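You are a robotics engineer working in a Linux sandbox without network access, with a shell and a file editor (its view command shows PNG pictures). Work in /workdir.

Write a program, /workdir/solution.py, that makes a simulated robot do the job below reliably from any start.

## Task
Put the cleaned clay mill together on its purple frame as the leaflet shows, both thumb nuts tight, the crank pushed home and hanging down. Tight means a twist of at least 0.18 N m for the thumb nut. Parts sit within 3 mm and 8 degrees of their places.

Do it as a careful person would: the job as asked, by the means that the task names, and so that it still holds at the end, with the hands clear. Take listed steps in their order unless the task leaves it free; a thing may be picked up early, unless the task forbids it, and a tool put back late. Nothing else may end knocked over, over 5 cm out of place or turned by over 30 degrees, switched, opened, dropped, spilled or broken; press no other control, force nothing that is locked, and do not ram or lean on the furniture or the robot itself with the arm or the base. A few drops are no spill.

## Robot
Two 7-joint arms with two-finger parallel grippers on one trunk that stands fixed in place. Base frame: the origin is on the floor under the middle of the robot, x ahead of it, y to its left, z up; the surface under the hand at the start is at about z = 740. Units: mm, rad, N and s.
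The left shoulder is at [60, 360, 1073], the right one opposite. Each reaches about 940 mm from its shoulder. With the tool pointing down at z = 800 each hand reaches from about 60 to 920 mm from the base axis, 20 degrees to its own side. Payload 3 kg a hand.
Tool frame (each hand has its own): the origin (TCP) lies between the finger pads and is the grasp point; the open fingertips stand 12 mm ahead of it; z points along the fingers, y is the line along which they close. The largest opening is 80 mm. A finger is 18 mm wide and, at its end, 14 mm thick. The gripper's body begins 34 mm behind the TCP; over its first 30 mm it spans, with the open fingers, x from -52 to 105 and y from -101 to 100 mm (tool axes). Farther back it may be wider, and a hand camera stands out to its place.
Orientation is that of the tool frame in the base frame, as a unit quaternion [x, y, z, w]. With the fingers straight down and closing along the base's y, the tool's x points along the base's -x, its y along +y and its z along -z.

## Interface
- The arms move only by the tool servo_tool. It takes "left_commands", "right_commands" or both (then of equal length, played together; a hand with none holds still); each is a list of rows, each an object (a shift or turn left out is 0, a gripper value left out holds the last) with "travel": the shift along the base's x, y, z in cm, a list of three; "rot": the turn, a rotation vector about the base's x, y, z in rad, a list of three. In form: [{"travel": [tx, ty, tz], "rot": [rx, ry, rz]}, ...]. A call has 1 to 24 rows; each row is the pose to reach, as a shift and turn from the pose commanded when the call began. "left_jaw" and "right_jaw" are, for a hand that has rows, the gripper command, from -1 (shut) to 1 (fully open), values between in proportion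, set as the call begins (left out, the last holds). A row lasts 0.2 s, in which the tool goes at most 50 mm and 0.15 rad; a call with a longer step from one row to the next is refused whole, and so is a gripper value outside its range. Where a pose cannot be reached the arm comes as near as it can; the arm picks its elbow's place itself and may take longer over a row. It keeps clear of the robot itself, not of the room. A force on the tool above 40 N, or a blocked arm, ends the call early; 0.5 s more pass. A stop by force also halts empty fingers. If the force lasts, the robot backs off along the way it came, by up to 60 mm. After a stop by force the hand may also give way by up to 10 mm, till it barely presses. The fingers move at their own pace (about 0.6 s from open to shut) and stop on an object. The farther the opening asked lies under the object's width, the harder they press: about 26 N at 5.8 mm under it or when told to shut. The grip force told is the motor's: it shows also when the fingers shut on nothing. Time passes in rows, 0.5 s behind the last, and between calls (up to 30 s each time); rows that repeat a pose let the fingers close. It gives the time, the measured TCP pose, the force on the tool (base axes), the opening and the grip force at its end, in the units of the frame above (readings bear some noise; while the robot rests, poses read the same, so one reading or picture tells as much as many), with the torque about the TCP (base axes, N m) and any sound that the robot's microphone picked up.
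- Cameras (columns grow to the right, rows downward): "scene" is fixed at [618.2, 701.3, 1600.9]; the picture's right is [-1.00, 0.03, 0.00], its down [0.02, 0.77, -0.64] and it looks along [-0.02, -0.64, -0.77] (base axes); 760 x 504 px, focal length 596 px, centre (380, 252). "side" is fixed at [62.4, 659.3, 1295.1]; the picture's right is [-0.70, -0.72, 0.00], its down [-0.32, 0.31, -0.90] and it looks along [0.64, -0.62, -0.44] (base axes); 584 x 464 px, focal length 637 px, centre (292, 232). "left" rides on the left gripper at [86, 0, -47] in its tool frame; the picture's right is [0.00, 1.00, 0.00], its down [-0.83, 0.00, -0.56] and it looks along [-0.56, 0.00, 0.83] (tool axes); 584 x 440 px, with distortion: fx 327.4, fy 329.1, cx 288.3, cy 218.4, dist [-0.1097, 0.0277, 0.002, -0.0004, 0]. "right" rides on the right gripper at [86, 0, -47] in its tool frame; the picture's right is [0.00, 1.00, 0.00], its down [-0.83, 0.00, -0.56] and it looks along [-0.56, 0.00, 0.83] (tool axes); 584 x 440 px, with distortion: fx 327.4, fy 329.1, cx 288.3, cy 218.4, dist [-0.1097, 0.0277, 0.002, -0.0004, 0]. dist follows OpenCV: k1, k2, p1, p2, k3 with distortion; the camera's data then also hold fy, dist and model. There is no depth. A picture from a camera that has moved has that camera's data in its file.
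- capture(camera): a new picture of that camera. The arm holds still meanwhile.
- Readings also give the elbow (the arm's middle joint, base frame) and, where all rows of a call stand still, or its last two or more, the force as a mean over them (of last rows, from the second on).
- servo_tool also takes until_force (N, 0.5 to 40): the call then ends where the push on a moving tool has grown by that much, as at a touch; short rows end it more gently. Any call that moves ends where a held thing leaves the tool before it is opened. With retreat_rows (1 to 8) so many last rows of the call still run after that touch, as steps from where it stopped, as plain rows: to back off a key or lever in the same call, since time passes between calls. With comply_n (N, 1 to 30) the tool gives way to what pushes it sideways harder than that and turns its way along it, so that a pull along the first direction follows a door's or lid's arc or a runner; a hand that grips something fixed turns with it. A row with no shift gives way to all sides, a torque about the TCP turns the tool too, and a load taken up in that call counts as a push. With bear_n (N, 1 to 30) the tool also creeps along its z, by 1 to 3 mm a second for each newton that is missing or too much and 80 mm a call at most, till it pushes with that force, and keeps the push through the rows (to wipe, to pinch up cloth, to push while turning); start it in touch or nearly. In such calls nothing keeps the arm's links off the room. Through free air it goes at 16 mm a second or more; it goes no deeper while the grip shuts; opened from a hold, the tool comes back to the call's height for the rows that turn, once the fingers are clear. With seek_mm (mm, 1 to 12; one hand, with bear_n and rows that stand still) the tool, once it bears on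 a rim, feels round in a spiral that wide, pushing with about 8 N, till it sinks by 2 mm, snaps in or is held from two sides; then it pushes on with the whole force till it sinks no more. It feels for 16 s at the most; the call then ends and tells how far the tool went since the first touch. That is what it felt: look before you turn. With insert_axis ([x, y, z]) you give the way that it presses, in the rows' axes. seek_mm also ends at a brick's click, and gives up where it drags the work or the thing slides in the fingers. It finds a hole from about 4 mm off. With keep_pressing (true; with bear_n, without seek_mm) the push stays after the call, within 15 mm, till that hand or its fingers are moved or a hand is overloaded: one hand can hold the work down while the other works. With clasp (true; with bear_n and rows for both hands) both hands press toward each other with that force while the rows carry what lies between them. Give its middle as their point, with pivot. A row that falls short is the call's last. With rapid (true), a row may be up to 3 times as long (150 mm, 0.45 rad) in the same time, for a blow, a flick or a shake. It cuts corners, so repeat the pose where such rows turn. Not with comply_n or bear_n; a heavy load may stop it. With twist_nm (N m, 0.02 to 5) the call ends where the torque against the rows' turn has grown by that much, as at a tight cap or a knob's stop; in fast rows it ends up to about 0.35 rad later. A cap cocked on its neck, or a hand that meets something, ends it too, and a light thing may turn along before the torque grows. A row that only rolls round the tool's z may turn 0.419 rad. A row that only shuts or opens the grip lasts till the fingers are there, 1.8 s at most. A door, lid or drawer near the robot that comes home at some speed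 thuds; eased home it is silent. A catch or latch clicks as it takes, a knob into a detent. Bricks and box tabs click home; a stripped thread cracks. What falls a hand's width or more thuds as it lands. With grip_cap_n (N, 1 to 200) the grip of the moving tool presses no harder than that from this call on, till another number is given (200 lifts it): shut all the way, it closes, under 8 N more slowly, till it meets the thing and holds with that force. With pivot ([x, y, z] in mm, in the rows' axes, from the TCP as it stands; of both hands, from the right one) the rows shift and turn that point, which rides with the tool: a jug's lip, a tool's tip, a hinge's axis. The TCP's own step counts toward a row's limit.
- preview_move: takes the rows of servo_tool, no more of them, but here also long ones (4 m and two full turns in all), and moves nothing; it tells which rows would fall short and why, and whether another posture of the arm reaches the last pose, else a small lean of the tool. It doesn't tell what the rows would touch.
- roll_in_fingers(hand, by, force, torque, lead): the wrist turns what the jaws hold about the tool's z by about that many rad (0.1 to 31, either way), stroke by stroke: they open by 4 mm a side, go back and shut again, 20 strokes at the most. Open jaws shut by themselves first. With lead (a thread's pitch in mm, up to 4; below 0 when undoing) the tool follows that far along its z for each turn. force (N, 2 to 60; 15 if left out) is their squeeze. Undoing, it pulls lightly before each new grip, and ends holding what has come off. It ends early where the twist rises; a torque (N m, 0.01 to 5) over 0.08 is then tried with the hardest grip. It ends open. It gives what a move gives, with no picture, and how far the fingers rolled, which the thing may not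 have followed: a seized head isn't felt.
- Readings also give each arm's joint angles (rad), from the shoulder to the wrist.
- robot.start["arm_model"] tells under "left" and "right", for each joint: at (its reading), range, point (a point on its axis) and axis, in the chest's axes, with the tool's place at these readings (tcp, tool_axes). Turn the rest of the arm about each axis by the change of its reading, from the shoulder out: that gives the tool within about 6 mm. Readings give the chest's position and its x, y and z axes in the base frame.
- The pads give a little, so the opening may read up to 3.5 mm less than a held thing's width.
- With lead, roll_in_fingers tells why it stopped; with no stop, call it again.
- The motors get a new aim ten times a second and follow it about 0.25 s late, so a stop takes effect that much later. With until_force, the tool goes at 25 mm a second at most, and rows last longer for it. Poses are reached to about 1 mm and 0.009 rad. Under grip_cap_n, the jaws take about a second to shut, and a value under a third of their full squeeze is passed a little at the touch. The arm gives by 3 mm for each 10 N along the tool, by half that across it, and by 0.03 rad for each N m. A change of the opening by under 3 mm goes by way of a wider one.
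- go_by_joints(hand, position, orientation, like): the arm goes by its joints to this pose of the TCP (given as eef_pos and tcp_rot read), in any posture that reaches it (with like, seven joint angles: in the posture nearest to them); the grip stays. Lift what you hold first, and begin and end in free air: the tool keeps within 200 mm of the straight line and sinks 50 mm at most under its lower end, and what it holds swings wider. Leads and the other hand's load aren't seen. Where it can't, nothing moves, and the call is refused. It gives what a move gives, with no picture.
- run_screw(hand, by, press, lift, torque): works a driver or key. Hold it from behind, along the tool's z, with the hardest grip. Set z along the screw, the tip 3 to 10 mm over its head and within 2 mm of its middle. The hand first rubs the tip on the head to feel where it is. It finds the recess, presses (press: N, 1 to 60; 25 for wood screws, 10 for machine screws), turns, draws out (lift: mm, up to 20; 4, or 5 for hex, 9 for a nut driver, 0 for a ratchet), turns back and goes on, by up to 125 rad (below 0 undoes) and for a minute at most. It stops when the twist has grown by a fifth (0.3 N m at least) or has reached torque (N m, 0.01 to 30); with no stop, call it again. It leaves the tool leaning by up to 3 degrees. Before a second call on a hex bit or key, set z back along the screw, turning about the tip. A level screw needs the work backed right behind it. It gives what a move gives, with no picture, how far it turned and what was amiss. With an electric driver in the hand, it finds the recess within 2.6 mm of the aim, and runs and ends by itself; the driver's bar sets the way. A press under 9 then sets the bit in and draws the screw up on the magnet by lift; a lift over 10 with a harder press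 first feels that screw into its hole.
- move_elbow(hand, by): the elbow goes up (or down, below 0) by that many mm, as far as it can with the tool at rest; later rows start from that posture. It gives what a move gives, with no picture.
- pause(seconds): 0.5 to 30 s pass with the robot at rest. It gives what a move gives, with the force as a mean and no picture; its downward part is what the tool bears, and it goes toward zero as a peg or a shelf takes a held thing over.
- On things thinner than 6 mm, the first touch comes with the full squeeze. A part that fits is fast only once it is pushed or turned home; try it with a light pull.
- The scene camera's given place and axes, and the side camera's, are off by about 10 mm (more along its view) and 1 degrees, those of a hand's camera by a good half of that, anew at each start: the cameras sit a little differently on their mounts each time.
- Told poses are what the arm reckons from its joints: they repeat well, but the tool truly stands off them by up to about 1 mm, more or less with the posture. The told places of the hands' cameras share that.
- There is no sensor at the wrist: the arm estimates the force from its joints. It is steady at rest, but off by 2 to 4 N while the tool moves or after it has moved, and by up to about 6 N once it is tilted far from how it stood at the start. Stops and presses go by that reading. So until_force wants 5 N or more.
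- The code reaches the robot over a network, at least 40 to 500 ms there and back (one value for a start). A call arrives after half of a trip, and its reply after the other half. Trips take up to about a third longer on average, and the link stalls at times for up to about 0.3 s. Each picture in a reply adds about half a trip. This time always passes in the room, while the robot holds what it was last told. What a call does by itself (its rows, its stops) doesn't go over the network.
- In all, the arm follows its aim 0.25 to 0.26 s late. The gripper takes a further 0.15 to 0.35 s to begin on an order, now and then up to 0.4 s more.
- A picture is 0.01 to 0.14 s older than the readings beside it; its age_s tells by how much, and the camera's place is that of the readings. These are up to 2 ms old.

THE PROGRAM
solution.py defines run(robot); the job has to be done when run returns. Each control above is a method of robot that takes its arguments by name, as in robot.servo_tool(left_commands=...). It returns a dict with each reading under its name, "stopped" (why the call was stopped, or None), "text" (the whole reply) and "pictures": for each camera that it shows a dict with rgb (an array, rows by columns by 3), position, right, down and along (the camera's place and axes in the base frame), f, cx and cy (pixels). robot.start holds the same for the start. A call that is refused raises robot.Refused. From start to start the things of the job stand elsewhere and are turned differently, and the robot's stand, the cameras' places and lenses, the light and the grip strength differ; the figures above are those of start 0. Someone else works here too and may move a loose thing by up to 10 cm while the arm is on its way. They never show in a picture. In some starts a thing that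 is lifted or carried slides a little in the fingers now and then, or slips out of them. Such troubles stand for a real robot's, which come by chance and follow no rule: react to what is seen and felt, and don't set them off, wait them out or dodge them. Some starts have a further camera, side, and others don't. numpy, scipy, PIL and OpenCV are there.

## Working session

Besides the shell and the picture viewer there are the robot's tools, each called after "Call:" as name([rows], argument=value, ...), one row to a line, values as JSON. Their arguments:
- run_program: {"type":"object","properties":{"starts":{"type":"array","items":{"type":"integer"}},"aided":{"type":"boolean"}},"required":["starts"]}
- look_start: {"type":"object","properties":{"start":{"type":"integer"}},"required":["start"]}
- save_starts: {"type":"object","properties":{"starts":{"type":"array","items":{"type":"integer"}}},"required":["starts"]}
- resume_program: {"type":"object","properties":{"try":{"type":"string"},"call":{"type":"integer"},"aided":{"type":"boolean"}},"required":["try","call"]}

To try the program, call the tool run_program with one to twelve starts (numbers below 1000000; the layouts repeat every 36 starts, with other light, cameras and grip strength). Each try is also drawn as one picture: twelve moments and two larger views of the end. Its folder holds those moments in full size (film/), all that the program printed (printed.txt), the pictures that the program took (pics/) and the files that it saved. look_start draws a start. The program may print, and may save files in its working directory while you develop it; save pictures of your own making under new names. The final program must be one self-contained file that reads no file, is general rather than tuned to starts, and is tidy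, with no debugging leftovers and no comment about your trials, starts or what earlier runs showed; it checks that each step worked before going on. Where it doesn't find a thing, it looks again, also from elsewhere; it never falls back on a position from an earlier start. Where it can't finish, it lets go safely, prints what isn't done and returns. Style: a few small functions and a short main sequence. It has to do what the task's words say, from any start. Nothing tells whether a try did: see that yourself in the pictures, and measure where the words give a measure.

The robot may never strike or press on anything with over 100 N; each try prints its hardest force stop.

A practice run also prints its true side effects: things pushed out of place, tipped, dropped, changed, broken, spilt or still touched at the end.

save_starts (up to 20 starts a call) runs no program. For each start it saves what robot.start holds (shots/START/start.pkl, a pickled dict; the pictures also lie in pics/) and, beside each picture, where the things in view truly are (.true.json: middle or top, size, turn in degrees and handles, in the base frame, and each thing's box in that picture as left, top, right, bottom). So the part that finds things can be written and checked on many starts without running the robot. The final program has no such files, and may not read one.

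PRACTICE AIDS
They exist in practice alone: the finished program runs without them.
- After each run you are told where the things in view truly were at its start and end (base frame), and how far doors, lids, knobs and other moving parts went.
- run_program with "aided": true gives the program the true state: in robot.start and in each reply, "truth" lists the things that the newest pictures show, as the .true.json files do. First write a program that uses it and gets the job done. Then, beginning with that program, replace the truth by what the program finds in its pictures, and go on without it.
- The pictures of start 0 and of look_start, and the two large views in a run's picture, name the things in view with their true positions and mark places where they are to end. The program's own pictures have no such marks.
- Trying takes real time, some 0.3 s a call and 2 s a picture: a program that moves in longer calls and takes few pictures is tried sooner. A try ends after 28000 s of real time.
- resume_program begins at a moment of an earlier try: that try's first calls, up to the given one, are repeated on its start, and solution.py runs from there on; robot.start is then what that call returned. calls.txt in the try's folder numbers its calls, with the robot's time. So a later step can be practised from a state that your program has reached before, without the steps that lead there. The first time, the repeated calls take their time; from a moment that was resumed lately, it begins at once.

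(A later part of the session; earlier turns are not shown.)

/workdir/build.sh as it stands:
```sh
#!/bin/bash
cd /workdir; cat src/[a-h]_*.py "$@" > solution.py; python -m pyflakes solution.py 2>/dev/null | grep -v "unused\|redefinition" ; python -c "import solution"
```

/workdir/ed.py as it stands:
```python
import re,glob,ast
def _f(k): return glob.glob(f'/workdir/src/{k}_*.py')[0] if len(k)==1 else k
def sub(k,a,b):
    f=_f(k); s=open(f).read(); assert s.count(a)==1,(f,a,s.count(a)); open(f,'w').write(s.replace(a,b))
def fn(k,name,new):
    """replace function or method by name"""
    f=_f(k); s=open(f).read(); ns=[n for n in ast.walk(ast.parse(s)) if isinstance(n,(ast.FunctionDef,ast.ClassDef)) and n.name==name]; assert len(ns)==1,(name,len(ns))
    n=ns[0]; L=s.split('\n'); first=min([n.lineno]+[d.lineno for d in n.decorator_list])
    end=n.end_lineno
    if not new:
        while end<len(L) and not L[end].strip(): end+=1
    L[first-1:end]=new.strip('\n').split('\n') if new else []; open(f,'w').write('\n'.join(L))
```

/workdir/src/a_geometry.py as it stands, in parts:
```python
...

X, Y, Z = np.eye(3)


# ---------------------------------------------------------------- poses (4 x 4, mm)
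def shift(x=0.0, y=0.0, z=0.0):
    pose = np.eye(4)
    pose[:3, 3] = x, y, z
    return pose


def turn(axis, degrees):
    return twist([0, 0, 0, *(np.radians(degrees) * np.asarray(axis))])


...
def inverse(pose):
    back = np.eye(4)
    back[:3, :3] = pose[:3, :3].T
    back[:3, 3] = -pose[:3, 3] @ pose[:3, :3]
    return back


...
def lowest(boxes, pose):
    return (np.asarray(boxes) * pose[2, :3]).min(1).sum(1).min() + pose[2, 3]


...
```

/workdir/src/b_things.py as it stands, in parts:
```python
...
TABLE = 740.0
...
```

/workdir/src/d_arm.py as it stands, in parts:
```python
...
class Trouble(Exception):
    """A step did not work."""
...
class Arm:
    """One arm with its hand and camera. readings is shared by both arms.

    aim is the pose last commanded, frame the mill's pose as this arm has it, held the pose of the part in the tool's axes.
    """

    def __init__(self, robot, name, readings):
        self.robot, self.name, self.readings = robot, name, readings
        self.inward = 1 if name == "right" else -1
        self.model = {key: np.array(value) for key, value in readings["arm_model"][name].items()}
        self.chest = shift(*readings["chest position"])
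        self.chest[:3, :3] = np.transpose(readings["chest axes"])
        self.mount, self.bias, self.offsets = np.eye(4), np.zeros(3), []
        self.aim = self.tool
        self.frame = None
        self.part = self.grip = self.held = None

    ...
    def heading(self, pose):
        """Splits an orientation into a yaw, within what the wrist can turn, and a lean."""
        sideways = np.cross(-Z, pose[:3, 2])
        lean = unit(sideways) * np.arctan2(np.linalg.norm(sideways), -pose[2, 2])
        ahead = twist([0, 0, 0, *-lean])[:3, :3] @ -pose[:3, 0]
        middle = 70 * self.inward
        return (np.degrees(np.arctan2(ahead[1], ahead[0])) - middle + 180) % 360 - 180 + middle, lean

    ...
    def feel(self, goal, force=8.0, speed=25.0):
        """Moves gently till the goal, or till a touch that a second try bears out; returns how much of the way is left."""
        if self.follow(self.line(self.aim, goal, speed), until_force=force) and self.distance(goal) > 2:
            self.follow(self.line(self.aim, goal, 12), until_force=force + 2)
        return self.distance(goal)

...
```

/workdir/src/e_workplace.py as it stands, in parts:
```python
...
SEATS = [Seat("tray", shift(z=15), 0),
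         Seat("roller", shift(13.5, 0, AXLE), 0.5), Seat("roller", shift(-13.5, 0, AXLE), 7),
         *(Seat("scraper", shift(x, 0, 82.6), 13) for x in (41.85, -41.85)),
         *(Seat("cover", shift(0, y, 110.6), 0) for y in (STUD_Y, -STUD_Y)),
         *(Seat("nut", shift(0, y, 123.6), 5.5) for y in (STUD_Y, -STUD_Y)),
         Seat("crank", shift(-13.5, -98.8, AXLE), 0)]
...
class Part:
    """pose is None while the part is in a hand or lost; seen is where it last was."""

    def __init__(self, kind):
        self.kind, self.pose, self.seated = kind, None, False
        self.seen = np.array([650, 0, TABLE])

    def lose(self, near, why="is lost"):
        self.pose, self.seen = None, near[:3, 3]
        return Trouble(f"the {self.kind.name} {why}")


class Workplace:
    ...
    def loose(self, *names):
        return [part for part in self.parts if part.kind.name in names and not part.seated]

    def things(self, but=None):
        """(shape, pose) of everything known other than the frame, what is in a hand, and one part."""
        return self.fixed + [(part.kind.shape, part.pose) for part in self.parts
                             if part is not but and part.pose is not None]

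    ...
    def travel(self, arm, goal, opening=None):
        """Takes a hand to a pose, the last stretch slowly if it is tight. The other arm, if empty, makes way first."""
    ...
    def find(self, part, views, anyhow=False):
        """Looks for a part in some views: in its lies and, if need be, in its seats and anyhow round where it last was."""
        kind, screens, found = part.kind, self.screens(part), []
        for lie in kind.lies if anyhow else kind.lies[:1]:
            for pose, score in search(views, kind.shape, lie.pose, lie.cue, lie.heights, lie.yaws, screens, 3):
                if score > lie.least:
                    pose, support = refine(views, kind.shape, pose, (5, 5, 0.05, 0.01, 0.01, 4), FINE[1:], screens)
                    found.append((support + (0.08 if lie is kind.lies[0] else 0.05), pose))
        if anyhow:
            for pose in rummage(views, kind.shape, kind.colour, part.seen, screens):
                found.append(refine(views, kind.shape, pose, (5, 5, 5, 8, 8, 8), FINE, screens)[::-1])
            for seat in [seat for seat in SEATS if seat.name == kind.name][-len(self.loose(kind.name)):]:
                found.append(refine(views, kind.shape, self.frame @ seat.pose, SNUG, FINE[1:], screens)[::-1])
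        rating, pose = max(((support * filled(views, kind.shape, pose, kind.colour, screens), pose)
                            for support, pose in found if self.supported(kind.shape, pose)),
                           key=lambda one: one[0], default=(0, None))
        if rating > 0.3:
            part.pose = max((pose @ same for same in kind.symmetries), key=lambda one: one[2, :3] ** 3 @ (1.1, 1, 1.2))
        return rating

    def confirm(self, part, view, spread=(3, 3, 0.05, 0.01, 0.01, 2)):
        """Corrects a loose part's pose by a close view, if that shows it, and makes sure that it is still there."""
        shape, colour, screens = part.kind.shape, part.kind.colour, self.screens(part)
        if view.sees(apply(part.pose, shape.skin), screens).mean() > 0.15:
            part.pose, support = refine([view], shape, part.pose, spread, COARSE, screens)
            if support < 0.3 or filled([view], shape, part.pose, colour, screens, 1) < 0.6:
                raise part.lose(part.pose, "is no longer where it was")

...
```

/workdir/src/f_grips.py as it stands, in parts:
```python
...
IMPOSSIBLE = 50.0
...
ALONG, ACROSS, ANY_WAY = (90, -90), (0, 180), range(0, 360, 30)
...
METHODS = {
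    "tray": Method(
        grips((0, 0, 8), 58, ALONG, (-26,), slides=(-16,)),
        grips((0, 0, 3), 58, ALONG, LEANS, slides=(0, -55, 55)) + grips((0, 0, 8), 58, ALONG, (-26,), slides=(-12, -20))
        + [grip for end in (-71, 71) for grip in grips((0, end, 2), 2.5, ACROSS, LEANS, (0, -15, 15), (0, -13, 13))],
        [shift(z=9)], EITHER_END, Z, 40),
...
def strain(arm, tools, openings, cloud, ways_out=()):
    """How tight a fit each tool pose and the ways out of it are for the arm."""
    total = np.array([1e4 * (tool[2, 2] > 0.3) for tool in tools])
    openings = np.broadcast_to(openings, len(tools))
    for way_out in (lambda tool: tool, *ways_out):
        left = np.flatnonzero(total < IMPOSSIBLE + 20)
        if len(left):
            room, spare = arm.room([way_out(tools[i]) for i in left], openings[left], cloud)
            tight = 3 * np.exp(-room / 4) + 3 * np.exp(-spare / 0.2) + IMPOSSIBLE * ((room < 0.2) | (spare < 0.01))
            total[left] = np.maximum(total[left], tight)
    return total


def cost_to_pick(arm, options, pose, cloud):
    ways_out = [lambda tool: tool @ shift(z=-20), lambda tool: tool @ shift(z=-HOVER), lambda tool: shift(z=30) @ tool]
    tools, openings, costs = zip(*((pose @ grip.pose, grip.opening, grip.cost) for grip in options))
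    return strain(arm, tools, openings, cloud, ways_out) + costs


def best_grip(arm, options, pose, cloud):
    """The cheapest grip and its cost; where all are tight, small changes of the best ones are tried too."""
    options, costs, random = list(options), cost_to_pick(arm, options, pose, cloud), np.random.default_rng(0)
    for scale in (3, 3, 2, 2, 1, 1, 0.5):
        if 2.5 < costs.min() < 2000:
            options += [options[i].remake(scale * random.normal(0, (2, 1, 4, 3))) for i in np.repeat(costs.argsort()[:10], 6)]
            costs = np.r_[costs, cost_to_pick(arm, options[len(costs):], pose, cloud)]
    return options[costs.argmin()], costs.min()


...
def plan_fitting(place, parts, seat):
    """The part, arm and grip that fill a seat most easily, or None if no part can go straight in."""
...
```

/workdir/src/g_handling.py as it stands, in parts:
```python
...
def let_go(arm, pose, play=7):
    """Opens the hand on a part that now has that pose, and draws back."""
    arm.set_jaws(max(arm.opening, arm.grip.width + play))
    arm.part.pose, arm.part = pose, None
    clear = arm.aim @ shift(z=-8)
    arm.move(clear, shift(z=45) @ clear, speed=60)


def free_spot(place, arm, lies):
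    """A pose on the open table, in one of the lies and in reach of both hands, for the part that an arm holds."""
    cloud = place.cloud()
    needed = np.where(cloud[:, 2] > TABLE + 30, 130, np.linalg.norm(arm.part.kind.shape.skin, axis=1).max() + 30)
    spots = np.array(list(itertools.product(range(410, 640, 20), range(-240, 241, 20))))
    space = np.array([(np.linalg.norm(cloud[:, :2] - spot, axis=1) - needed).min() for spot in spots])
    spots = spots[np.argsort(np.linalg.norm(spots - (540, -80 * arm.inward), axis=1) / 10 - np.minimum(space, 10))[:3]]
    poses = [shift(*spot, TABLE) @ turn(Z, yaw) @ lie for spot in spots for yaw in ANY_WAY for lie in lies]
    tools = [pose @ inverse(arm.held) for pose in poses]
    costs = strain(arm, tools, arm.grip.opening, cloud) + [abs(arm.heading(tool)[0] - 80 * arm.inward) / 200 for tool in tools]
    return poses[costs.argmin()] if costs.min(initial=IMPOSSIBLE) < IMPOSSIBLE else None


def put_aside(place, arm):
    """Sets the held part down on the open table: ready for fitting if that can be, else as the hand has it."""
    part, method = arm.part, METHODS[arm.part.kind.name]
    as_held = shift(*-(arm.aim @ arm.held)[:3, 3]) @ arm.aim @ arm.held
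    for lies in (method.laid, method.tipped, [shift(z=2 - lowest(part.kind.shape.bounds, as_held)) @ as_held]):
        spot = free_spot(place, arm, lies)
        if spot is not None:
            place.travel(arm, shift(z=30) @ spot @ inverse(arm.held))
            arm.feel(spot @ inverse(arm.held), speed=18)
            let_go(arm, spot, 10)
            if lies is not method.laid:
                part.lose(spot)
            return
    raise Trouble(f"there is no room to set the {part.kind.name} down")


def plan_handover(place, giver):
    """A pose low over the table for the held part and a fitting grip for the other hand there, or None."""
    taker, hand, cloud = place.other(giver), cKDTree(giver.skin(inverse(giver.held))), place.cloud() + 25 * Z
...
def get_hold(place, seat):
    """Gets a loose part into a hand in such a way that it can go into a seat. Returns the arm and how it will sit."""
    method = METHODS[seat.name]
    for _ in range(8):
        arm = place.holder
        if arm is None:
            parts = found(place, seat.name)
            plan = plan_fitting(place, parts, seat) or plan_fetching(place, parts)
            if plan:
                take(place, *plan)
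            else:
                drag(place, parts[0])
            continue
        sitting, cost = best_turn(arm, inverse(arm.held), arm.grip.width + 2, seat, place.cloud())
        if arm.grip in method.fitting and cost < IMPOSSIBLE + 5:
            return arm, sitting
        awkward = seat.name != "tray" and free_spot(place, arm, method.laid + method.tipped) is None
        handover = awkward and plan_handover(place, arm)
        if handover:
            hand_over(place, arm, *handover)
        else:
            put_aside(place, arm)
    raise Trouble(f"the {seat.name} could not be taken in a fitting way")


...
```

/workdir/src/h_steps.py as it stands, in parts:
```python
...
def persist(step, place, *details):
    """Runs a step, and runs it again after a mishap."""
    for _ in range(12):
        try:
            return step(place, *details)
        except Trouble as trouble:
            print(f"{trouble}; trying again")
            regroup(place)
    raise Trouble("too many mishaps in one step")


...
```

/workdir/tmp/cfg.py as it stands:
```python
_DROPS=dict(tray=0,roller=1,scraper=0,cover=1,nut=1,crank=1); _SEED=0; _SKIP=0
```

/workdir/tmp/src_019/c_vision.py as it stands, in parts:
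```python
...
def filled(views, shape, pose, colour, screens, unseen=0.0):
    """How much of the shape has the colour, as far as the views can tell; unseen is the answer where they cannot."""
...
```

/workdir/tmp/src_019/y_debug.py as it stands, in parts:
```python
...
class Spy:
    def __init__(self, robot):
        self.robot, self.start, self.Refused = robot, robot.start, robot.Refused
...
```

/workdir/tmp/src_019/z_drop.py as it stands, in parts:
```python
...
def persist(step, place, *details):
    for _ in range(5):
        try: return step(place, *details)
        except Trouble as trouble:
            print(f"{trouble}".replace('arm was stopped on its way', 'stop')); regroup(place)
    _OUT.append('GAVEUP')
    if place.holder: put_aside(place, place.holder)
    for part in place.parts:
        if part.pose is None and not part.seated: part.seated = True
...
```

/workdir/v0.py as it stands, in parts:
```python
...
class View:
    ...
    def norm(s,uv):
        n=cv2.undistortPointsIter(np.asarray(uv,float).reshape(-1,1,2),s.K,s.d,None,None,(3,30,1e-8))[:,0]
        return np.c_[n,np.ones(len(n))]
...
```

```bash
cd /workdir && python - <<'EOF'
from ed import *
sub('e','if support < 0.3 or filled([view], shape, part.pose, colour, screens, 1) < 0.6:','if support < 0.25 or support + filled([view], shape, part.pose, colour, screens, 1) < 0.8:')
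EOF
./lg.sh 020_start132 301 319 130; ./lg.sh 020_start132 343 351 150; ./lg.sh 020_start132 447 450 130; ./lg.sh 020_start128 302 306 130;  ./lg.sh 020_start118 165 169 130
```

```text
#301 t1006 l 16r [125.4 -529.9 -241.3] {jaw: -0.3} -> [525.0 -60.2 808.7] o 28.0 0.1
 v302 CRANK sup 0.76 moved [-0.55 -0.6 -0.02] [-0. -0. -0.06] at [489.45 -120.6 748.78]
#303 t1007 l 2r [-0.5 -0.7 -10.] -> [525.0 -60.9 799.5] o 28.0 0.1
#304 t1010 l 11r [-0.1 -0.1 -45.2] {uf: 8.0} -> [524.8 -61.1 753.5] o 28.0 0.1
#305 t1012 l 5r [0. 0. 0.] {jaw: -1.0} -> [524.8 -61.0 753.3] o 16.4 39.7
#306 t1014 l 5r [0. 0. 30.] -> [524.9 -61.3 783.3] o 16.4 39.8
 v307 TRUE crank in tool [14.7 30.3 -0.7] 120.0 90 [770.0 788.0]
 v307 CRANK sup 0.78 moved [0.35 -1.24 0.01] [0.33 -0.28 -0.11] at [490.25 -121.9 778.12]
#308 t1017 l 6r [-34.3 36.6 -0.4] -> [490.1 -24.8 783.3] o 16.4 39.8
#309 t1020 l 10r [0. 0. -30.] {uf: 8.0} -> [490.2 -24.5 753.5] o 16.4 40.0
#310 t1022 l 5r [0. 0. 0.] {jaw: -0.32} -> [490.2 -24.5 753.5] o 26.6 0.1
#311 t1024 l 7r [0.1 0. 53.] -> [490.3 -24.1 806.3] o 26.6 0.0
#312 t1027 l 2r [-0.3 -1.5 2.5] {jaw: -0.3} -> [490.0 -25.6 808.8] o 27.6 0.0
 v313 CRANK sup 0.74 moved [0.56 1.03 -0.01] [0. -0. 0.67] at [430.56 -58.97 748.79]
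#314 t1029 l 2r [0.2 1.6 -10.] -> [490.2 -24.3 798.4] o 27.6 0.1
#315 t1031 l 10r [-0. 0. -44.9] {uf: 8.0} -> [490.2 -24.1 753.4] o 27.6 0.0
#316 t1034 l 5r [0. 0. 0.] {jaw: -1.0} -> [490.0 -24.4 753.5] o 16.4 40.1
#317 t1035 l 5r [0. 0. 30.] -> [490.2 -24.4 783.5] o 0.0 4.9
 v318 TRUE crank in tool [34.8 24.8 29.4] 94.0 90 [740.0 758.0]
PRINT the crank slipped out of the fingers; trying again
#319 t1037 l 6r [0. 0. 196.2] -> [490.4 -24.7 785.0] o 0.0 30.6 {stopped: 1 (left hand): the held thing left the tool}
===== lost319 call 319 cpu 98
#343 t1094 l 16r [125. -530.6 -240.8] {jaw: -0.3} -> [524.4 -60.3 807.2] o 28.0 0.0
 v344 CRANK sup 0.76 moved [-1.18 -0.73 -0.02] [0. -0. 0.06] at [488.82 -120.73 748.78]
#345 t1096 l 2r [-1.1 -0.8 -9.6] -> [523.1 -61.1 798.3] o 28.0 0.1
#346 t1099 l 10r [0.2 -0. -44.9] {uf: 8.0} -> [523.5 -61.5 753.7] o 28.0 0.0
#347 t1101 l 5r [0. 0. 0.] {jaw: -1.0} -> [523.5 -61.4 753.6] o 16.4 40.0
#348 t1103 l 5r [0. 0. 30.] -> [523.3 -61.1 783.5] o 16.4 39.6
 v349 TRUE crank in tool [14.5 29.9 -0.7] 120.0 90 [770.0 788.0]
 v349 CRANK sup 0.80 moved [0.44 -1.03 -0.09] [0.26 -0.04 0.2] at [489.32 -121.72 778.18]
#350 t1107 l 6r [-33.3 36.1 -0.1] -> [490.4 -25.0 783.2] o 0.0 30.8 {stopped: 6 (left hand): the held thing left the tool}
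PRINT the left arm was stopped on its way: 6 (left hand): the held thing left the tool; trying again
#351 t1109 l 6r [0. 0. 196.8] -> [490.1 -24.7 979.6] o 0.0 31.1
===== lost351 call 351 cpu 110
#447 t1299 l 11r [0. -0. -45.1] {uf: 8.0} -> [491.1 -25.9 753.9] o 27.6 0.1
#448 t1301 l 5r [0. 0. 0.] {jaw: -1.0} -> [491.1 -25.8 753.8] o 16.8 39.8
#449 t1303 l 5r [0. 0. 30.] -> [490.8 -25.7 784.3] o 0.0 31.0
 v450 TRUE crank in tool [20.9 26.2 30.3] 96.0 90 [740.0 758.0]
PRINT the crank slipped out of the fingers; trying again
#302 t930 r 2r [0.1 3.5 -9.4] -> [554.5 -245.2 798.2] o 28.1 0.1
#303 t933 r 10r [-1.9 15.2 -42.2] {uf: 8.0} -> [552.2 -230.0 756.1] o 28.1 0.0
#304 t935 r 5r [0. 0. 0.] {jaw: -1.0} -> [552.2 -230.1 756.1] o 16.9 25.5
#305 t937 r 5r [0. 0. 30.] -> [552.5 -230.5 786.1] o 0.0 18.4
 v306 TRUE crank in tool [30.1 28.8 20.6] -72.0 90 [740.0 758.0]
PRINT the crank slipped out of the fingers; trying again
#165 t416 r 2r [0.7 0.4 -9.9] -> [661.4 -326.0 798.2] o 33.2 0.1
#166 t419 r 10r [-0. -0.1 -44.9] {uf: 8.0} -> [661.9 -326.1 753.8] o 33.2 0.1
#167 t421 r 5r [0. 0. 0.] {jaw: -1.0} -> [661.9 -326.1 753.8] o 21.1 41.1
#168 t423 r 5r [0. 0. 30.] -> [661.9 -326.3 783.5] o 0.0 29.1
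 v169 TRUE cover in tool [1.2 -2.4 29.7] 168.0 0 [740.0 750.0]
PRINT the cover slipped out of the fingers; trying again
```

```bash
cd /workdir && cat > tmp/e1.py <<'EOF'
from ed import *
sub('e','''    def __init__(self, kind):
        self.kind, self.pose, self.seated = kind, None, False''','''    def __init__(self, kind, pose=None):
        self.kind, self.pose, self.seated = kind, pose, False''')
sub('e','''    def things(self, but=None):''','''    def open_seats(self, name):
        return [seat for seat in SEATS if seat.name == name][-len(self.loose(name)):]

    def things(self, but=None):''')
sub('e',"for seat in [seat for seat in SEATS if seat.name == kind.name][-len(self.loose(kind.name)):]:","for seat in self.open_seats(kind.name):")
fn('g','free_spot','''
def free_spots(place, arm, lies):
    """Poses on the open table, in the lies and in reach of both hands, for the part that an arm holds; the easiest first."""
    cloud = place.cloud()
    needed = np.where(cloud[:, 2] > TABLE + 30, 130, np.linalg.norm(arm.part.kind.shape.skin, axis=1).max() + 30)
    spots = np.array(list(itertools.product(range(410, 640, 20), range(-240, 241, 20))))
    space = np.array([(np.linalg.norm(cloud[:, :2] - spot, axis=1) - needed).min() for spot in spots])
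    spots = spots[np.argsort(np.linalg.norm(spots - (540, -80 * arm.inward), axis=1) / 10 - np.minimum(space, 10))[:3]]
    poses = [shift(*spot, TABLE) @ turn(Z, yaw) @ lie for spot in spots for yaw in ANY_WAY for lie in lies]
    tools = [pose @ inverse(arm.held) for pose in poses]
    costs = strain(arm, tools, arm.grip.opening, cloud) + [abs(arm.heading(tool)[0] - 50 * arm.inward) / 200 for tool in tools]
    return [poses[i] for i in costs.argsort() if costs[i] < IMPOSSIBLE]
''')
fn('g','put_aside','''
def put_aside(place, arm):
    """Sets the held part down on the open table: ready for fitting if that can be, else as the hand has it."""
    part, kind, method = arm.part, arm.part.kind, METHODS[arm.part.kind.name]
    as_held = shift(*-(arm.aim @ arm.held)[:3, 3]) @ arm.aim @ arm.held
    as_held = shift(z=2 - lowest(kind.shape.bounds, as_held)) @ as_held
    laid = free_spots(place, arm, method.laid)
    spots = laid or free_spots(place, arm, method.tipped) or free_spots(place, arm, [as_held])
    if not spots:
        raise Trouble(f"there is no room to set the {kind.name} down")
    spot = next((spot for spot in laid[:36] if plan_fitting(place, [Part(kind, spot)], place.open_seats(kind.name)[0])),
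                spots[0])
    place.travel(arm, shift(z=30) @ spot @ inverse(arm.held))
    arm.feel(spot @ inverse(arm.held), speed=18)
    let_go(arm, spot, 10)
    if not laid:
        part.lose(spot)
''')
sub('g','free_spot(place, arm, method.laid + method.tipped) is None','not free_spots(place, arm, method.laid + method.tipped)')
sub('f','''            total[left] = np.maximum(total[left], tight)
    return total''','''            total[left] = np.maximum(total[left], tight)
    return total + arm.unrest * RANDOM.random(len(total))''')
sub('a','X, Y, Z = np.eye(3)\n','X, Y, Z = np.eye(3)\nRANDOM = np.random.default_rng(0)\n')
sub('f','''    options, costs, random = list(options), cost_to_pick(arm, options, pose, cloud), np.random.default_rng(0)''','''    options, costs = list(options), cost_to_pick(arm, options, pose, cloud)''')
sub('f','scale * random.normal','scale * RANDOM.normal')
sub('d','''held the pose of the part in the tool's axes.
''','''held the pose of the part in the tool's axes.
    unrest is how much chance may sway the choice of its moves, so that a mishap does not simply repeat itself.
''')
sub('d','        self.frame = None\n','        self.frame, self.unrest = None, 0\n')
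sub('h','''    """Runs a step, and runs it again after a mishap."""
    for _ in range(12):
''','''    """Runs a step, and runs it again after a mishap, more and more differently."""
    for mishaps in range(12):
        for arm in place.arms:
            arm.unrest = np.clip(mishaps - 1, 0, 4)
''')
EOF
python - < tmp/e1.py && echo "_DROPS=dict(tray=1,roller=1,scraper=1,cover=1,nut=2,crank=1); _SEED=1; _SKIP=0" > tmp/cfg.py && sed -i 's/for _ in range(5):/for _ in range(6):/' src/z_drop.py && ./build.sh src/y_debug.py src/z_try.py
```

```text
(no output)
```

Call:
run_program(starts=[122,123,132,142,134,137,138,140], aided=true)

```text
start 122: the program ran to its end; ended at 1140 s after 349 calls; force stops 0; side effects: none; picture: runs/021_start122/film.png
truly, at the start (base frame, mm): steel roller middle [716.0, 161.0, 763.0], turned -150.0 degrees; scraper plate middle [627.0, 110.0, 771.0], turned -60.0 degrees; bearing cover middle [489.0, -118.0, 745.0], turned 75.0 degrees; steel roller middle [765.0, 190.0, 763.0], turned 30.0 degrees; scraper plate middle [666.0, 132.0, 771.0], turned -60.0 degrees; bearing cover middle [604.0, -174.0, 745.0], turned -136.0 degrees; catch tray middle [847.0, -340.0, 749.0], turned 60.0 degrees; crank handle middle [630.0, -373.0, 749.0], turned -64.0 degrees; thumb nut middle [616.0, -16.0, 748.0], turned -106.0 degrees; thumb nut middle [494.0, -294.0, 748.0], turned -92.0 degrees; black daisy bead middle [625.0, -517.0, 759.0], turned 127.0 degrees; pink round bead middle [685.0, -494.0, 756.0], turned -159.0 degrees; drying rest middle [696.0, 150.0, 750.0], turned -60.0 degrees; bead board middle [655.0, -540.0, 748.0], turned -90.0 degrees; yellow drum bead middle [685.0, -540.0, 757.0], turned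 164.0 degrees; silver end cap middle [625.0, -563.0, 756.0], turned 90.0 degrees
truly, at the end (base frame, mm): steel roller middle [719.0, -100.0, 831.0], turned 0.0 degrees; scraper plate middle [747.0, -100.0, 823.0], turned -90.0 degrees; bearing cover middle [705.0, -12.0, 851.0], turned -90.0 degrees; steel roller middle [691.0, -100.0, 831.0], turned -180.0 degrees; scraper plate middle [663.0, -100.0, 823.0], turned -90.0 degrees; bearing cover middle [705.0, -188.0, 851.0], turned -90.0 degrees; catch tray middle [706.0, -100.0, 755.0], turned 90.0 degrees; crank handle middle [690.0, -212.0, 800.0], turned -90.0 degrees; thumb nut middle [705.0, -188.0, 864.0], turned 60.0 degrees; thumb nut middle [705.0, -12.0, 864.0], turned -68.0 degrees; black daisy bead middle [625.0, -517.0, 759.0], turned 127.0 degrees; silver end cap middle [625.0, -563.0, 756.0], turned 90.0 degrees; bead board middle [655.0, -540.0, 748.0], turned -90.0 degrees; pink round bead middle [685.0, -494.0, 756.0], turned -159.0 degrees; yellow drum bead middle [685.0, -540.0, 757.0], turned 164.0 degrees; purple round bead middle [685.0, -586.0, 757.0], turned 90.0 degrees
tra rol rol scr scr cov cov nut nut cra cpu 107 rss 281

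start 123: the program ran to its end; ended at 2164 s after 1019 calls; force stops 0; side effects: none; picture: runs/021_start123/film.png
truly, at the start (base frame, mm): steel roller middle [742.0, 326.0, 763.0], turned -176.0 degrees; scraper plate middle [639.0, 318.0, 771.0], turned -86.0 degrees; bearing cover middle [705.0, -133.0, 745.0], turned 66.0 degrees; steel roller middle [798.0, 330.0, 763.0], turned 4.0 degrees; scraper plate middle [684.0, 321.0, 771.0], turned -86.0 degrees; bearing cover middle [716.0, -247.0, 745.0], turned 33.0 degrees; catch tray middle [925.0, -190.0, 749.0], turned 60.0 degrees; crank handle middle [584.0, -125.0, 749.0], turned -107.0 degrees; thumb nut middle [619.0, 185.0, 748.0], turned -139.0 degrees; thumb nut middle [578.0, 64.0, 748.0], turned -16.0 degrees; drying rest middle [719.0, 324.0, 750.0], turned -86.0 degrees; black daisy bead middle [625.0, -367.0, 759.0], turned 127.0 degrees; pink round bead middle [685.0, -344.0, 756.0], turned -159.0 degrees; pen blank middle [795.0, -355.0, 822.0], turned -90.0 degrees; yellow drum bead middle [685.0, -390.0, 757.0], turned 164.0 degrees; bead board middle [655.0, -390.0, 748.0], turned -90.0 degrees
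truly, at the end (base frame, mm): steel roller middle [718.0, 51.0, 831.0], turned 0.0 degrees; scraper plate middle [813.0, 82.0, 742.0], turned 89.0 degrees; bearing cover middle [706.0, 138.0, 851.0], turned -90.0 degrees; steel roller middle [692.0, 50.0, 831.0], turned -180.0 degrees; scraper plate middle [663.0, 51.0, 823.0], turned 90.0 degrees; bearing cover middle [705.0, -37.0, 851.0], turned -90.0 degrees; catch tray middle [705.0, 50.0, 755.0], turned -90.0 degrees; crank handle middle [499.0, -99.0, 749.0], turned -116.0 degrees; thumb nut middle [705.0, -38.0, 864.0], turned 169.0 degrees; thumb nut middle [705.0, 138.0, 864.0], turned -25.0 degrees; silver end cap middle [625.0, -413.0, 756.0], turned 90.0 degrees; black daisy bead middle [625.0, -367.0, 759.0], turned 127.0 degrees; bead board middle [655.0, -390.0, 748.0], turned -90.0 degrees; purple round bead middle [685.0, -436.0, 757.0], turned 90.0 degrees; yellow drum bead middle [685.0, -390.0, 757.0], turned 164.0 degrees; pink round bead middle [685.0, -344.0, 756.0], turned -159.0 degrees
tra rol [102 roller is no longer where it was] rol [163 scraper did not go in] [186 scraper did not go in] [209 scraper did not go in] [226 scraper did not go in] [243 scraper has slid too far in fingers] scr scr cov cov nut [868 nut does not sit in its place] [925 nut did not go in] nut [990 crank did not go in] [1000 crank has slid too far in fingers] [1001 there is no room to set crank down] [1002 there is no room to set crank down] [1003 there is no room to set crank down] [1004 there is no room to set crank down] [1005 there is no room to set crank down] [1006 there is no room to set crank down] [1007 there is no room to set crank down] [1008 there is no room to set crank down] [1009 there is no room to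 set crank down] [1010 there is no room to set crank down] [1011 giving up: too many mishaps in one step. Not in place: crank] [1011 there is no room to set crank down] [1012 there is no room to set crank down] cpu 196 rss 279

start 132: the program ran to its end; ended at 1438 s after 452 calls; force stops 1, the hardest at 59 N; side effects: none; picture: runs/021_start132/film.png
truly, at the start (base frame, mm): steel roller middle [622.0, 127.0, 763.0], turned -149.0 degrees; scraper plate middle [534.0, 75.0, 771.0], turned -59.0 degrees; bearing cover middle [755.0, -339.0, 745.0], turned 143.0 degrees; steel roller middle [671.0, 156.0, 763.0], turned 31.0 degrees; scraper plate middle [572.0, 98.0, 771.0], turned -59.0 degrees; bearing cover middle [614.0, -248.0, 745.0], turned -129.0 degrees; catch tray middle [933.0, -287.0, 749.0], turned 31.0 degrees; crank handle middle [616.0, -379.0, 749.0], turned -70.0 degrees; thumb nut middle [399.0, -274.0, 748.0], turned 69.0 degrees; thumb nut middle [570.0, -160.0, 748.0], turned -169.0 degrees; drying rest middle [603.0, 116.0, 750.0], turned -59.0 degrees; leaflet middle [902.0, 43.0, 873.0], turned -81.0 degrees; black daisy bead middle [625.0, -517.0, 759.0], turned 127.0 degrees; pink round bead middle [685.0, -494.0, 756.0], turned -159.0 degrees; silver end cap middle [625.0, -563.0, 756.0], turned 90.0 degrees; bead board middle [655.0, -540.0, 748.0], turned -90.0 degrees
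truly, at the end (base frame, mm): steel roller middle [719.0, -100.0, 831.0], turned -180.0 degrees; scraper plate middle [663.0, -100.0, 823.0], turned -90.0 degrees; bearing cover middle [706.0, -12.0, 851.0], turned -90.0 degrees; steel roller middle [692.0, -100.0, 831.0], turned 180.0 degrees; scraper plate middle [747.0, -100.0, 823.0], turned -90.0 degrees; bearing cover middle [706.0, -188.0, 851.0], turned -90.0 degrees; catch tray middle [705.0, -100.0, 755.0], turned 90.0 degrees; crank handle middle [691.0, -212.0, 800.0], turned -91.0 degrees; thumb nut middle [705.0, -188.0, 864.0], turned -5.0 degrees; thumb nut middle [705.0, -12.0, 864.0], turned 122.0 degrees; black daisy bead middle [625.0, -517.0, 759.0], turned 127.0 degrees; silver end cap middle [625.0, -563.0, 756.0], turned 90.0 degrees; bead board middle [655.0, -540.0, 748.0], turned -90.0 degrees; pink round bead middle [685.0, -494.0, 756.0], turned -159.0 degrees; yellow drum bead middle [685.0, -540.0, 757.0], turned 164.0 degrees; purple round bead middle [685.0, -586.0, 757.0], turned 90.0 degrees
[60 tray did not go in] tra rol rol scr scr [254 right arm was stopped on its way: stopped in row 18 (right hand): held thing left tool] cov cov nut nut cra cpu 270 rss 282

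start 142: the program ran to its end; ended at 1126 s after 376 calls; force stops 0; side effects: none; picture: runs/021_start142/film.png
truly, at the start (base frame, mm): steel roller middle [634.0, 161.0, 763.0], turned -146.0 degrees; scraper plate middle [549.0, 104.0, 771.0], turned -56.0 degrees; bearing cover middle [665.0, -228.0, 745.0], turned 108.0 degrees; steel roller middle [681.0, 193.0, 763.0], turned 34.0 degrees; scraper plate middle [586.0, 129.0, 771.0], turned -56.0 degrees; bearing cover middle [378.0, -193.0, 745.0], turned -43.0 degrees; catch tray middle [930.0, -240.0, 749.0], turned -29.0 degrees; crank handle middle [645.0, -340.0, 749.0], turned -75.0 degrees; thumb nut middle [547.0, -171.0, 748.0], turned -30.0 degrees; thumb nut middle [797.0, -198.0, 748.0], turned 58.0 degrees; drying rest middle [615.0, 149.0, 750.0], turned -56.0 degrees; leaflet middle [913.0, 97.0, 873.0], turned -88.0 degrees; black daisy bead middle [625.0, -467.0, 759.0], turned 127.0 degrees; pink round bead middle [685.0, -444.0, 756.0], turned -159.0 degrees; silver end cap middle [625.0, -513.0, 756.0], turned 90.0 degrees
truly, at the end (base frame, mm): steel roller middle [692.0, -50.0, 831.0], turned 180.0 degrees; scraper plate middle [747.0, -51.0, 823.0], turned -90.0 degrees; bearing cover middle [705.0, 39.0, 851.0], turned 90.0 degrees; steel roller middle [718.0, -50.0, 831.0], turned 0.0 degrees; scraper plate middle [663.0, -49.0, 823.0], turned -90.0 degrees; bearing cover middle [705.0, -137.0, 851.0], turned 90.0 degrees; catch tray middle [705.0, -49.0, 755.0], turned -90.0 degrees; crank handle middle [690.0, -162.0, 800.0], turned -91.0 degrees; thumb nut middle [705.0, 38.0, 864.0], turned -96.0 degrees; thumb nut middle [705.0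, -138.0, 864.0], turned -73.0 degrees; black daisy bead middle [625.0, -467.0, 759.0], turned 127.0 degrees; silver end cap middle [625.0, -513.0, 756.0], turned 90.0 degrees; bead board middle [655.0, -490.0, 748.0], turned -90.0 degrees; yellow drum bead middle [685.0, -490.0, 757.0], turned 164.0 degrees; pink round bead middle [685.0, -444.0, 756.0], turned -159.0 degrees; purple round bead middle [685.0, -536.0, 757.0], turned 90.0 degrees
tra rol rol scr scr cov cov nut nut [338 crank slipped out of fingers] cra cpu 103 rss 284

start 134: the program ran to its end; ended at 1083 s after 374 calls; force stops 0; side effects: none; picture: runs/021_start134/film.png
truly, at the start (base frame, mm): steel roller middle [713.0, 241.0, 763.0], turned -173.0 degrees; scraper plate middle [610.0, 228.0, 771.0], turned -83.0 degrees; bearing cover middle [685.0, -186.0, 745.0], turned -137.0 degrees; steel roller middle [769.0, 248.0, 763.0], turned 7.0 degrees; scraper plate middle [655.0, 234.0, 771.0], turned -83.0 degrees; bearing cover middle [557.0, -57.0, 745.0], turned 128.0 degrees; catch tray middle [855.0, -266.0, 749.0], turned 25.0 degrees; crank handle middle [513.0, -174.0, 749.0], turned -67.0 degrees; thumb nut middle [452.0, 118.0, 748.0], turned -140.0 degrees; thumb nut middle [552.0, 70.0, 748.0], turned 18.0 degrees; pink round bead middle [685.0, -394.0, 756.0], turned -159.0 degrees; black daisy bead middle [625.0, -417.0, 759.0], turned 127.0 degrees; pen blank middle [795.0, -405.0, 822.0], turned -90.0 degrees; yellow drum bead middle [685.0, -440.0, 757.0], turned 164.0 degrees; bead board middle [655.0, -440.0, 748.0], turned -90.0 degrees; silver end cap middle [625.0, -463.0, 756.0], turned 90.0 degrees
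truly, at the end (base frame, mm): steel roller middle [719.0, 0.0, 831.0], turned 0.0 degrees; scraper plate middle [663.0, 0.0, 823.0], turned -90.0 degrees; bearing cover middle [704.0, -88.0, 851.0], turned 90.0 degrees; steel roller middle [691.0, 0.0, 831.0], turned -180.0 degrees; scraper plate middle [747.0, 0.0, 823.0], turned -90.0 degrees; bearing cover middle [705.0, 88.0, 851.0], turned -90.0 degrees; catch tray middle [705.0, 0.0, 755.0], turned -90.0 degrees; crank handle middle [691.0, -112.0, 800.0], turned -90.0 degrees; thumb nut middle [705.0, -88.0, 864.0], turned 151.0 degrees; thumb nut middle [705.0, 88.0, 864.0], turned 126.0 degrees; silver end cap middle [625.0, -463.0, 756.0], turned 90.0 degrees; black daisy bead middle [625.0, -417.0, 759.0], turned 127.0 degrees; bead board middle [655.0, -440.0, 748.0], turned -90.0 degrees; purple round bead middle [685.0, -486.0, 757.0], turned 90.0 degrees; yellow drum bead middle [685.0, -440.0, 757.0], turned 164.0 degrees; pink round bead middle [685.0, -394.0, 756.0], turned -159.0 degrees
tra [73 roller slipped out of fingers] rol [109 roller slipped out of fingers] rol [159 scraper slipped out of fingers] scr scr cov cov nut nut cra cpu 124 rss 284

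start 137: the program ran to its end; ended at 9134 s after 5117 calls; force stops 0; side effects: none; picture: runs/021_start137/film.png
truly, at the start (base frame, mm): steel roller middle [617.0, 167.0, 763.0], turned -145.0 degrees; scraper plate middle [533.0, 108.0, 771.0], turned -55.0 degrees; bearing cover middle [601.0, -52.0, 745.0], turned -162.0 degrees; steel roller middle [664.0, 200.0, 763.0], turned 35.0 degrees; scraper plate middle [570.0, 134.0, 771.0], turned -55.0 degrees; bearing cover middle [739.0, -248.0, 745.0], turned -133.0 degrees; catch tray middle [904.0, -290.0, 749.0], turned -117.0 degrees; crank handle middle [593.0, -219.0, 749.0], turned -105.0 degrees; thumb nut middle [498.0, -48.0, 748.0], turned 13.0 degrees; thumb nut middle [486.0, -265.0, 748.0], turned 177.0 degrees; black daisy bead middle [625.0, -467.0, 759.0], turned 127.0 degrees; pink round bead middle [685.0, -444.0, 756.0], turned -159.0 degrees; drying rest middle [599.0, 154.0, 750.0], turned -55.0 degrees; pen blank middle [795.0, -455.0, 822.0], turned -90.0 degrees; yellow drum bead middle [685.0, -490.0, 757.0], turned 164.0 degrees; bead board middle [655.0, -490.0, 748.0], turned -90.0 degrees
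truly, at the end (base frame, mm): steel roller middle [692.0, -50.0, 831.0], turned -180.0 degrees; scraper plate middle [663.0, -49.0, 823.0], turned -90.0 degrees; bearing cover middle [706.0, -138.0, 851.0], turned 90.0 degrees; steel roller middle [718.0, -49.0, 831.0], turned 0.0 degrees; scraper plate middle [747.0, -50.0, 823.0], turned -90.0 degrees; bearing cover middle [705.0, 38.0, 851.0], turned -90.0 degrees; catch tray middle [706.0, -50.0, 755.0], turned -90.0 degrees; crank handle middle [593.0, -219.0, 749.0], turned -105.0 degrees; thumb nut middle [736.0, 2.0, 848.0], turned 151.0 degrees; thumb nut middle [486.0, -265.0, 748.0], turned 177.0 degrees; black daisy bead middle [625.0, -467.0, 759.0], turned 127.0 degrees; silver end cap middle [625.0, -513.0, 756.0], turned 90.0 degrees; bead board middle [655.0, -490.0, 748.0], turned -90.0 degrees; yellow drum bead middle [685.0, -490.0, 757.0], turned 164.0 degrees; pink round bead middle [685.0, -444.0, 756.0], turned -159.0 degrees; purple round bead middle [685.0, -536.0, 757.0], turned 90.0 degrees
[40 cover slipped out of fingers] [71 right arm was stopped on its way: stopped in row 11 (right hand): held thing left tool] [88 tray slipped out of fingers] [126 tray has slid too far in fingers] tra rol rol scr scr cov cov [624 thumb nut does not get tight] [1034 thumb nut does not get tight] [1446 thumb nut does not get tight] [1849 thumb nut does not get tight] [2253 thumb nut does not get tight] [2668 thumb nut does not get tight] [3077 thumb nut does not get tight] [3490 thumb nut does not get tight] [3903 thumb nut does not get tight] [4306 thumb nut does not get tight] [4710 thumb nut does not get tight] [5113 thumb nut does not get tight] [5114 giving up: too many mishaps in one step. Not in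 place: crank, nut, nut] cpu 154 rss 284

start 138: the program ran to its end; ended at 1098 s after 335 calls; force stops 0; side effects: none; picture: runs/021_start138/film.png
truly, at the start (base frame, mm): steel roller middle [688.0, 273.0, 763.0], turned 158.0 degrees; scraper plate middle [593.0, 312.0, 771.0], turned -112.0 degrees; bearing cover middle [595.0, 53.0, 745.0], turned -178.0 degrees; steel roller middle [741.0, 252.0, 763.0], turned -22.0 degrees; scraper plate middle [634.0, 295.0, 771.0], turned -112.0 degrees; bearing cover middle [748.0, -279.0, 745.0], turned -93.0 degrees; catch tray middle [838.0, -148.0, 749.0], turned 141.0 degrees; crank handle middle [641.0, -177.0, 749.0], turned -121.0 degrees; thumb nut middle [533.0, 90.0, 748.0], turned -2.0 degrees; thumb nut middle [485.0, 59.0, 748.0], turned -105.0 degrees; pink round bead middle [685.0, -344.0, 756.0], turned -159.0 degrees; pen blank middle [795.0, -355.0, 822.0], turned -90.0 degrees; black daisy bead middle [625.0, -367.0, 759.0], turned 127.0 degrees; yellow drum bead middle [685.0, -390.0, 757.0], turned 164.0 degrees; bead board middle [655.0, -390.0, 748.0], turned -90.0 degrees; silver end cap middle [625.0, -413.0, 756.0], turned 90.0 degrees
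truly, at the end (base frame, mm): steel roller middle [691.0, 51.0, 831.0], turned -180.0 degrees; scraper plate middle [663.0, 51.0, 823.0], turned -90.0 degrees; bearing cover middle [705.0, 138.0, 851.0], turned -90.0 degrees; steel roller middle [719.0, 51.0, 831.0], turned -180.0 degrees; scraper plate middle [747.0, 49.0, 823.0], turned -90.0 degrees; bearing cover middle [705.0, -38.0, 851.0], turned -90.0 degrees; catch tray middle [705.0, 51.0, 755.0], turned -90.0 degrees; crank handle middle [690.0, -62.0, 800.0], turned -90.0 degrees; thumb nut middle [705.0, 138.0, 864.0], turned 112.0 degrees; thumb nut middle [705.0, -38.0, 864.0], turned 68.0 degrees; silver end cap middle [625.0, -413.0, 756.0], turned 90.0 degrees; black daisy bead middle [625.0, -367.0, 759.0], turned 127.0 degrees; bead board middle [655.0, -390.0, 748.0], turned -90.0 degrees; purple round bead middle [685.0, -436.0, 757.0], turned 90.0 degrees; yellow drum bead middle [685.0, -390.0, 757.0], turned 164.0 degrees; pink round bead middle [685.0, -344.0, 756.0], turned -159.0 degrees
tra rol rol scr scr cov cov nut nut cra cpu 100 rss 285

start 140: the program ran to its end; ended at 1047 s after 358 calls; force stops 0; side effects: none; picture: runs/021_start140/film.png
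truly, at the start (base frame, mm): steel roller middle [643.0, 300.0, 763.0], turned 161.0 degrees; scraper plate middle [545.0, 334.0, 771.0], turned -109.0 degrees; bearing cover middle [629.0, -59.0, 745.0], turned -154.0 degrees; steel roller middle [696.0, 281.0, 763.0], turned -19.0 degrees; scraper plate middle [588.0, 319.0, 771.0], turned -109.0 degrees; bearing cover middle [676.0, -223.0, 745.0], turned -113.0 degrees; catch tray middle [883.0, -216.0, 749.0], turned -55.0 degrees; crank handle middle [497.0, -113.0, 749.0], turned -110.0 degrees; thumb nut middle [477.0, 77.0, 748.0], turned -95.0 degrees; thumb nut middle [641.0, 41.0, 748.0], turned 114.0 degrees; black daisy bead middle [625.0, -367.0, 759.0], turned 127.0 degrees; drying rest middle [621.0, 307.0, 750.0], turned -109.0 degrees; pink round bead middle [685.0, -344.0, 756.0], turned -159.0 degrees; silver end cap middle [625.0, -413.0, 756.0], turned 90.0 degrees; bead board middle [655.0, -390.0, 748.0], turned -90.0 degrees; yellow drum bead middle [685.0, -390.0, 757.0], turned 164.0 degrees
truly, at the end (base frame, mm): steel roller middle [691.0, 50.0, 831.0], turned -180.0 degrees; scraper plate middle [663.0, 50.0, 823.0], turned 90.0 degrees; bearing cover middle [706.0, 138.0, 851.0], turned 90.0 degrees; steel roller middle [718.0, 50.0, 831.0], turned 0.0 degrees; scraper plate middle [747.0, 51.0, 823.0], turned -90.0 degrees; bearing cover middle [704.0, -38.0, 851.0], turned 90.0 degrees; catch tray middle [705.0, 50.0, 755.0], turned 90.0 degrees; crank handle middle [690.0, -62.0, 800.0], turned -91.0 degrees; thumb nut middle [705.0, 138.0, 864.0], turned -168.0 degrees; thumb nut middle [705.0, -38.0, 864.0], turned -141.0 degrees; silver end cap middle [625.0, -413.0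, 756.0], turned 90.0 degrees; black daisy bead middle [625.0, -367.0, 759.0], turned 127.0 degrees; bead board middle [655.0, -390.0, 748.0], turned -90.0 degrees; purple round bead middle [685.0, -436.0, 757.0], turned 90.0 degrees; drying rest middle [622.0, 307.0, 750.0], turned -109.0 degrees; yellow drum bead middle [685.0, -390.0, 757.0], turned 164.0 degrees
[34 cover is no longer where it was] tra rol rol scr scr cov cov nut nut cra cpu 125 rss 287
```

```bash
cd /workdir; ./build.sh; ./lg.sh 021_start132 46 62 170; echo; ./lg.sh 021_start137 283 312 190 | cut -c1-190 | tail -32
```

```text
#47 t122 r 2r [-3.5 3.5 -9.] -> [451.4 -85.4 803.8] o 69.3 0.0
#48 t124 r 11r [-9.8 17.3 -40.5] {uf: 8.0} -> [441.7 -68.0 763.9] o 69.3 0.0
#49 t127 r 5r [0. 0. 0.] {jaw: -1.0} -> [441.7 -68.2 763.1] o 57.0 40.1
#50 t128 r 5r [0. 0. 30.] -> [441.2 -67.8 793.3] o 57.0 40.9
 v51 TRUE tray in tool [-0. 0.7 -0.1] -60.0 0 [770.0 788.0]
 v51 TRAY sup 0.95 moved [-0.67 0.9 0.88] [0.07 -0.03 0.21] at [448. -79.33 779.83]
#52 t137 r 24r [96.6 -37.3 25.1] -> [538.6 -105.2 818.2] o 57.0 40.1
#53 t139 r 5r [16.8 -6.5 4.4] -> [555.3 -111.6 822.7] o 57.0 39.8
#54 t142 r 12r [149.9 -1. 0.] -> [704.6 -113.1 823.3] o 57.0 40.2
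 v55 TRUE tray in tool [-0.6 -0.2 -0.4] 90.0 0 [800.0 818.0]
 v55 TRAY sup 0.96 moved [-0.08 -0.14 0.23] [0.22 0.06 0.26] at [704.84 -98.28 809.28]
#56 t144 r 4r [0.1 -1.3 -13.5] -> [705.2 -113.6 809.4] o 57.0 40.1
 v57 TRUE tray in tool [-0.2 0.4 -0.] 90.0 0 [786.0 804.0]
 v57 TRAY sup 0.96 moved [0.03 -0.08 -0.17] [0.15 0.04 0.24] at [705.3 -98.82 795.33]
#58 t146 r 2r [0.2 0. 0.] -> [705.1 -113.6 809.4] o 57.0 40.4
#59 t148 r 22r [0. 0. -7.5] {uf: 14} -> [706.7 -113.9 807.1] o 0.0 31.1 {stopped: 8 (right hand): the held thing left the tool}
#60 t150 r 2r [-1.6 -0.1 2.3] -> [705.2 -114.1 809.4] o 0.0 31.3
PRINT the tray did not go in; trying again
#61 t151 r 6r [0. 0. 170.6] -> [705.0 -114.4 980.0] o 0.0 31.4
===== lost61 call 61 cpu 37
#62 t157 r 23r [-73.1 73.2 39.4] {jaw: 1.0} -> [631.4 -41.2 1019.6] o 80.1 0.0

 v285 COVER sup 0.86 moved [-0.6 -0.34 0.95] [0.45 0.24 0.09] at [704.97 -137.8 851.47]
===== 7 call 285 cpu 134
#286 t689 r 12r [-260.9 -324.7 57.2] -> [399.5 -470.0 1050.3] o 80.0 0.0
#287 t693 l 16r [100.2 -517.8 -240.3] {jaw: -0.05} -> [500.1 -47.7 809.6] o 38.2 0.0
 v288 NUT sup 0.70 moved [-3.92 1.32 -0.] [0. -0. 0.] at [496.32 -46.5 747.99]
#289 t694 l 2r [-3.9 1.3 -10.] -> [496.5 -46.0 799.5] o 38.2 0.1
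#290 t697 l 10r [-0. -0.1 -45.] {uf: 8.0} -> [496.3 -46.6 754.6] o 38.2 0.1
#291 t699 l 5r [0. 0. 0.] {jaw: -1.0} -> [496.4 -46.6 754.6] o 26.0 27.0
#292 t701 l 5r [0. 0. 30.] -> [496.5 -46.6 784.6] o 26.0 26.6
 v293 TRUE nut in tool [1.1 1.1 -0.] 12.0 0 [770.0 786.0]
 v293 NUT sup 0.77 moved [0.4 0.98 -1.51] [0.05 -0.05 0.] at [493.49 -46.65 776.45]
#294 t707 l 15r [206. 84.8 114.5] -> [702.6 38.6 898.9] o 26.0 27.2
 v295 TRUE nut in tool [1.4 0.6 0.3] -17.0 0 [884.0 901.0]
 v295 NUT sup 0.69 moved [0.89 0.66 -1.49] [0.01 -0.03 0.] at [702.22 36.96 890.36]
#296 t709 l 4r [3.9 1.2 -14.] -> [706.2 39.5 884.9] o 26.0 27.0
 v297 TRUE nut in tool [1.8 0.5 -0.7] -18.0 0 [871.0 887.0]
 v297 NUT sup 0.62 moved [0.91 0.55 -1.46] [0.01 -0.04 0.] at [705.73 37.88 876.8]
#298 t711 l 2r [0.1 -0. -0.4] -> [706.3 39.7 885.1] o 26.0 27.4
#299 t717 l 22r [-0. -0. -7.5] {uf: 14} -> [706.6 39.0 879.5] F [1.7 1.1 4.6] o 25.8 26.3
#300 t718 l 2r [0. 0. 0.] {uf: 8} -> [706.5 39.0 879.5] F [1.6 1.2 4.7] o 25.8 26.4
#301 t738 l roll_in_fingers {hand: left by: 3 force: 15 torque: 0.23 lead: 1.0} -> [705.3 39.4 876.5] o 4.8 16.1 {stopped: the grip shut on nothing fingers rolled: 0.873 strokes: 1}
#302 t739 l 11r [-2.1 -0.5 0.2] -> [705.5 39.7 877.0] o 0.0 21.1 {stopped: 3 (left hand): the held thing left the tool}
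#303 t740 l 3r [0. 0. 0.] -> [705.5 39.3 877.0] o 0.0 20.9
#304 t742 l 5r [0. 0. 0.] {grip_cap_n: 32 jaw: -1.0} -> [705.5 39.5 877.0] o 0.0 21.3
#305 t743 l 2r [0. 0. 0.] -> [705.5 39.5 877.0] o 0.0 21.3
#306 t744 l 2r [0. 0. 0.] -> [705.5 39.5 877.0] o 0.0 20.9
#307 t746 l 2r [0. 0. 0.] -> [705.5 39.4 877.0] o 0.0 21.0
#308 t747 l 2r [0. 0. 0.] -> [705.4 39.2 877.0] o 0.0 20.9
#309 t748 l 2r [0. 0. 0.] -> [705.3 39.1 877.0] o 0.0 20.8
#310 t749 l 2r [0. 0. 0.] -> [706.1 39.6 877.1] o 0.0 20.7
#311 t750 l 2r [0. 0. 0.] -> [706.1 39.7 877.1] o 0.0 21.2
#312 t751 l 2r [0. 0. 0.] -> [706.1 39.7 877.1] o 0.0 20.8
```

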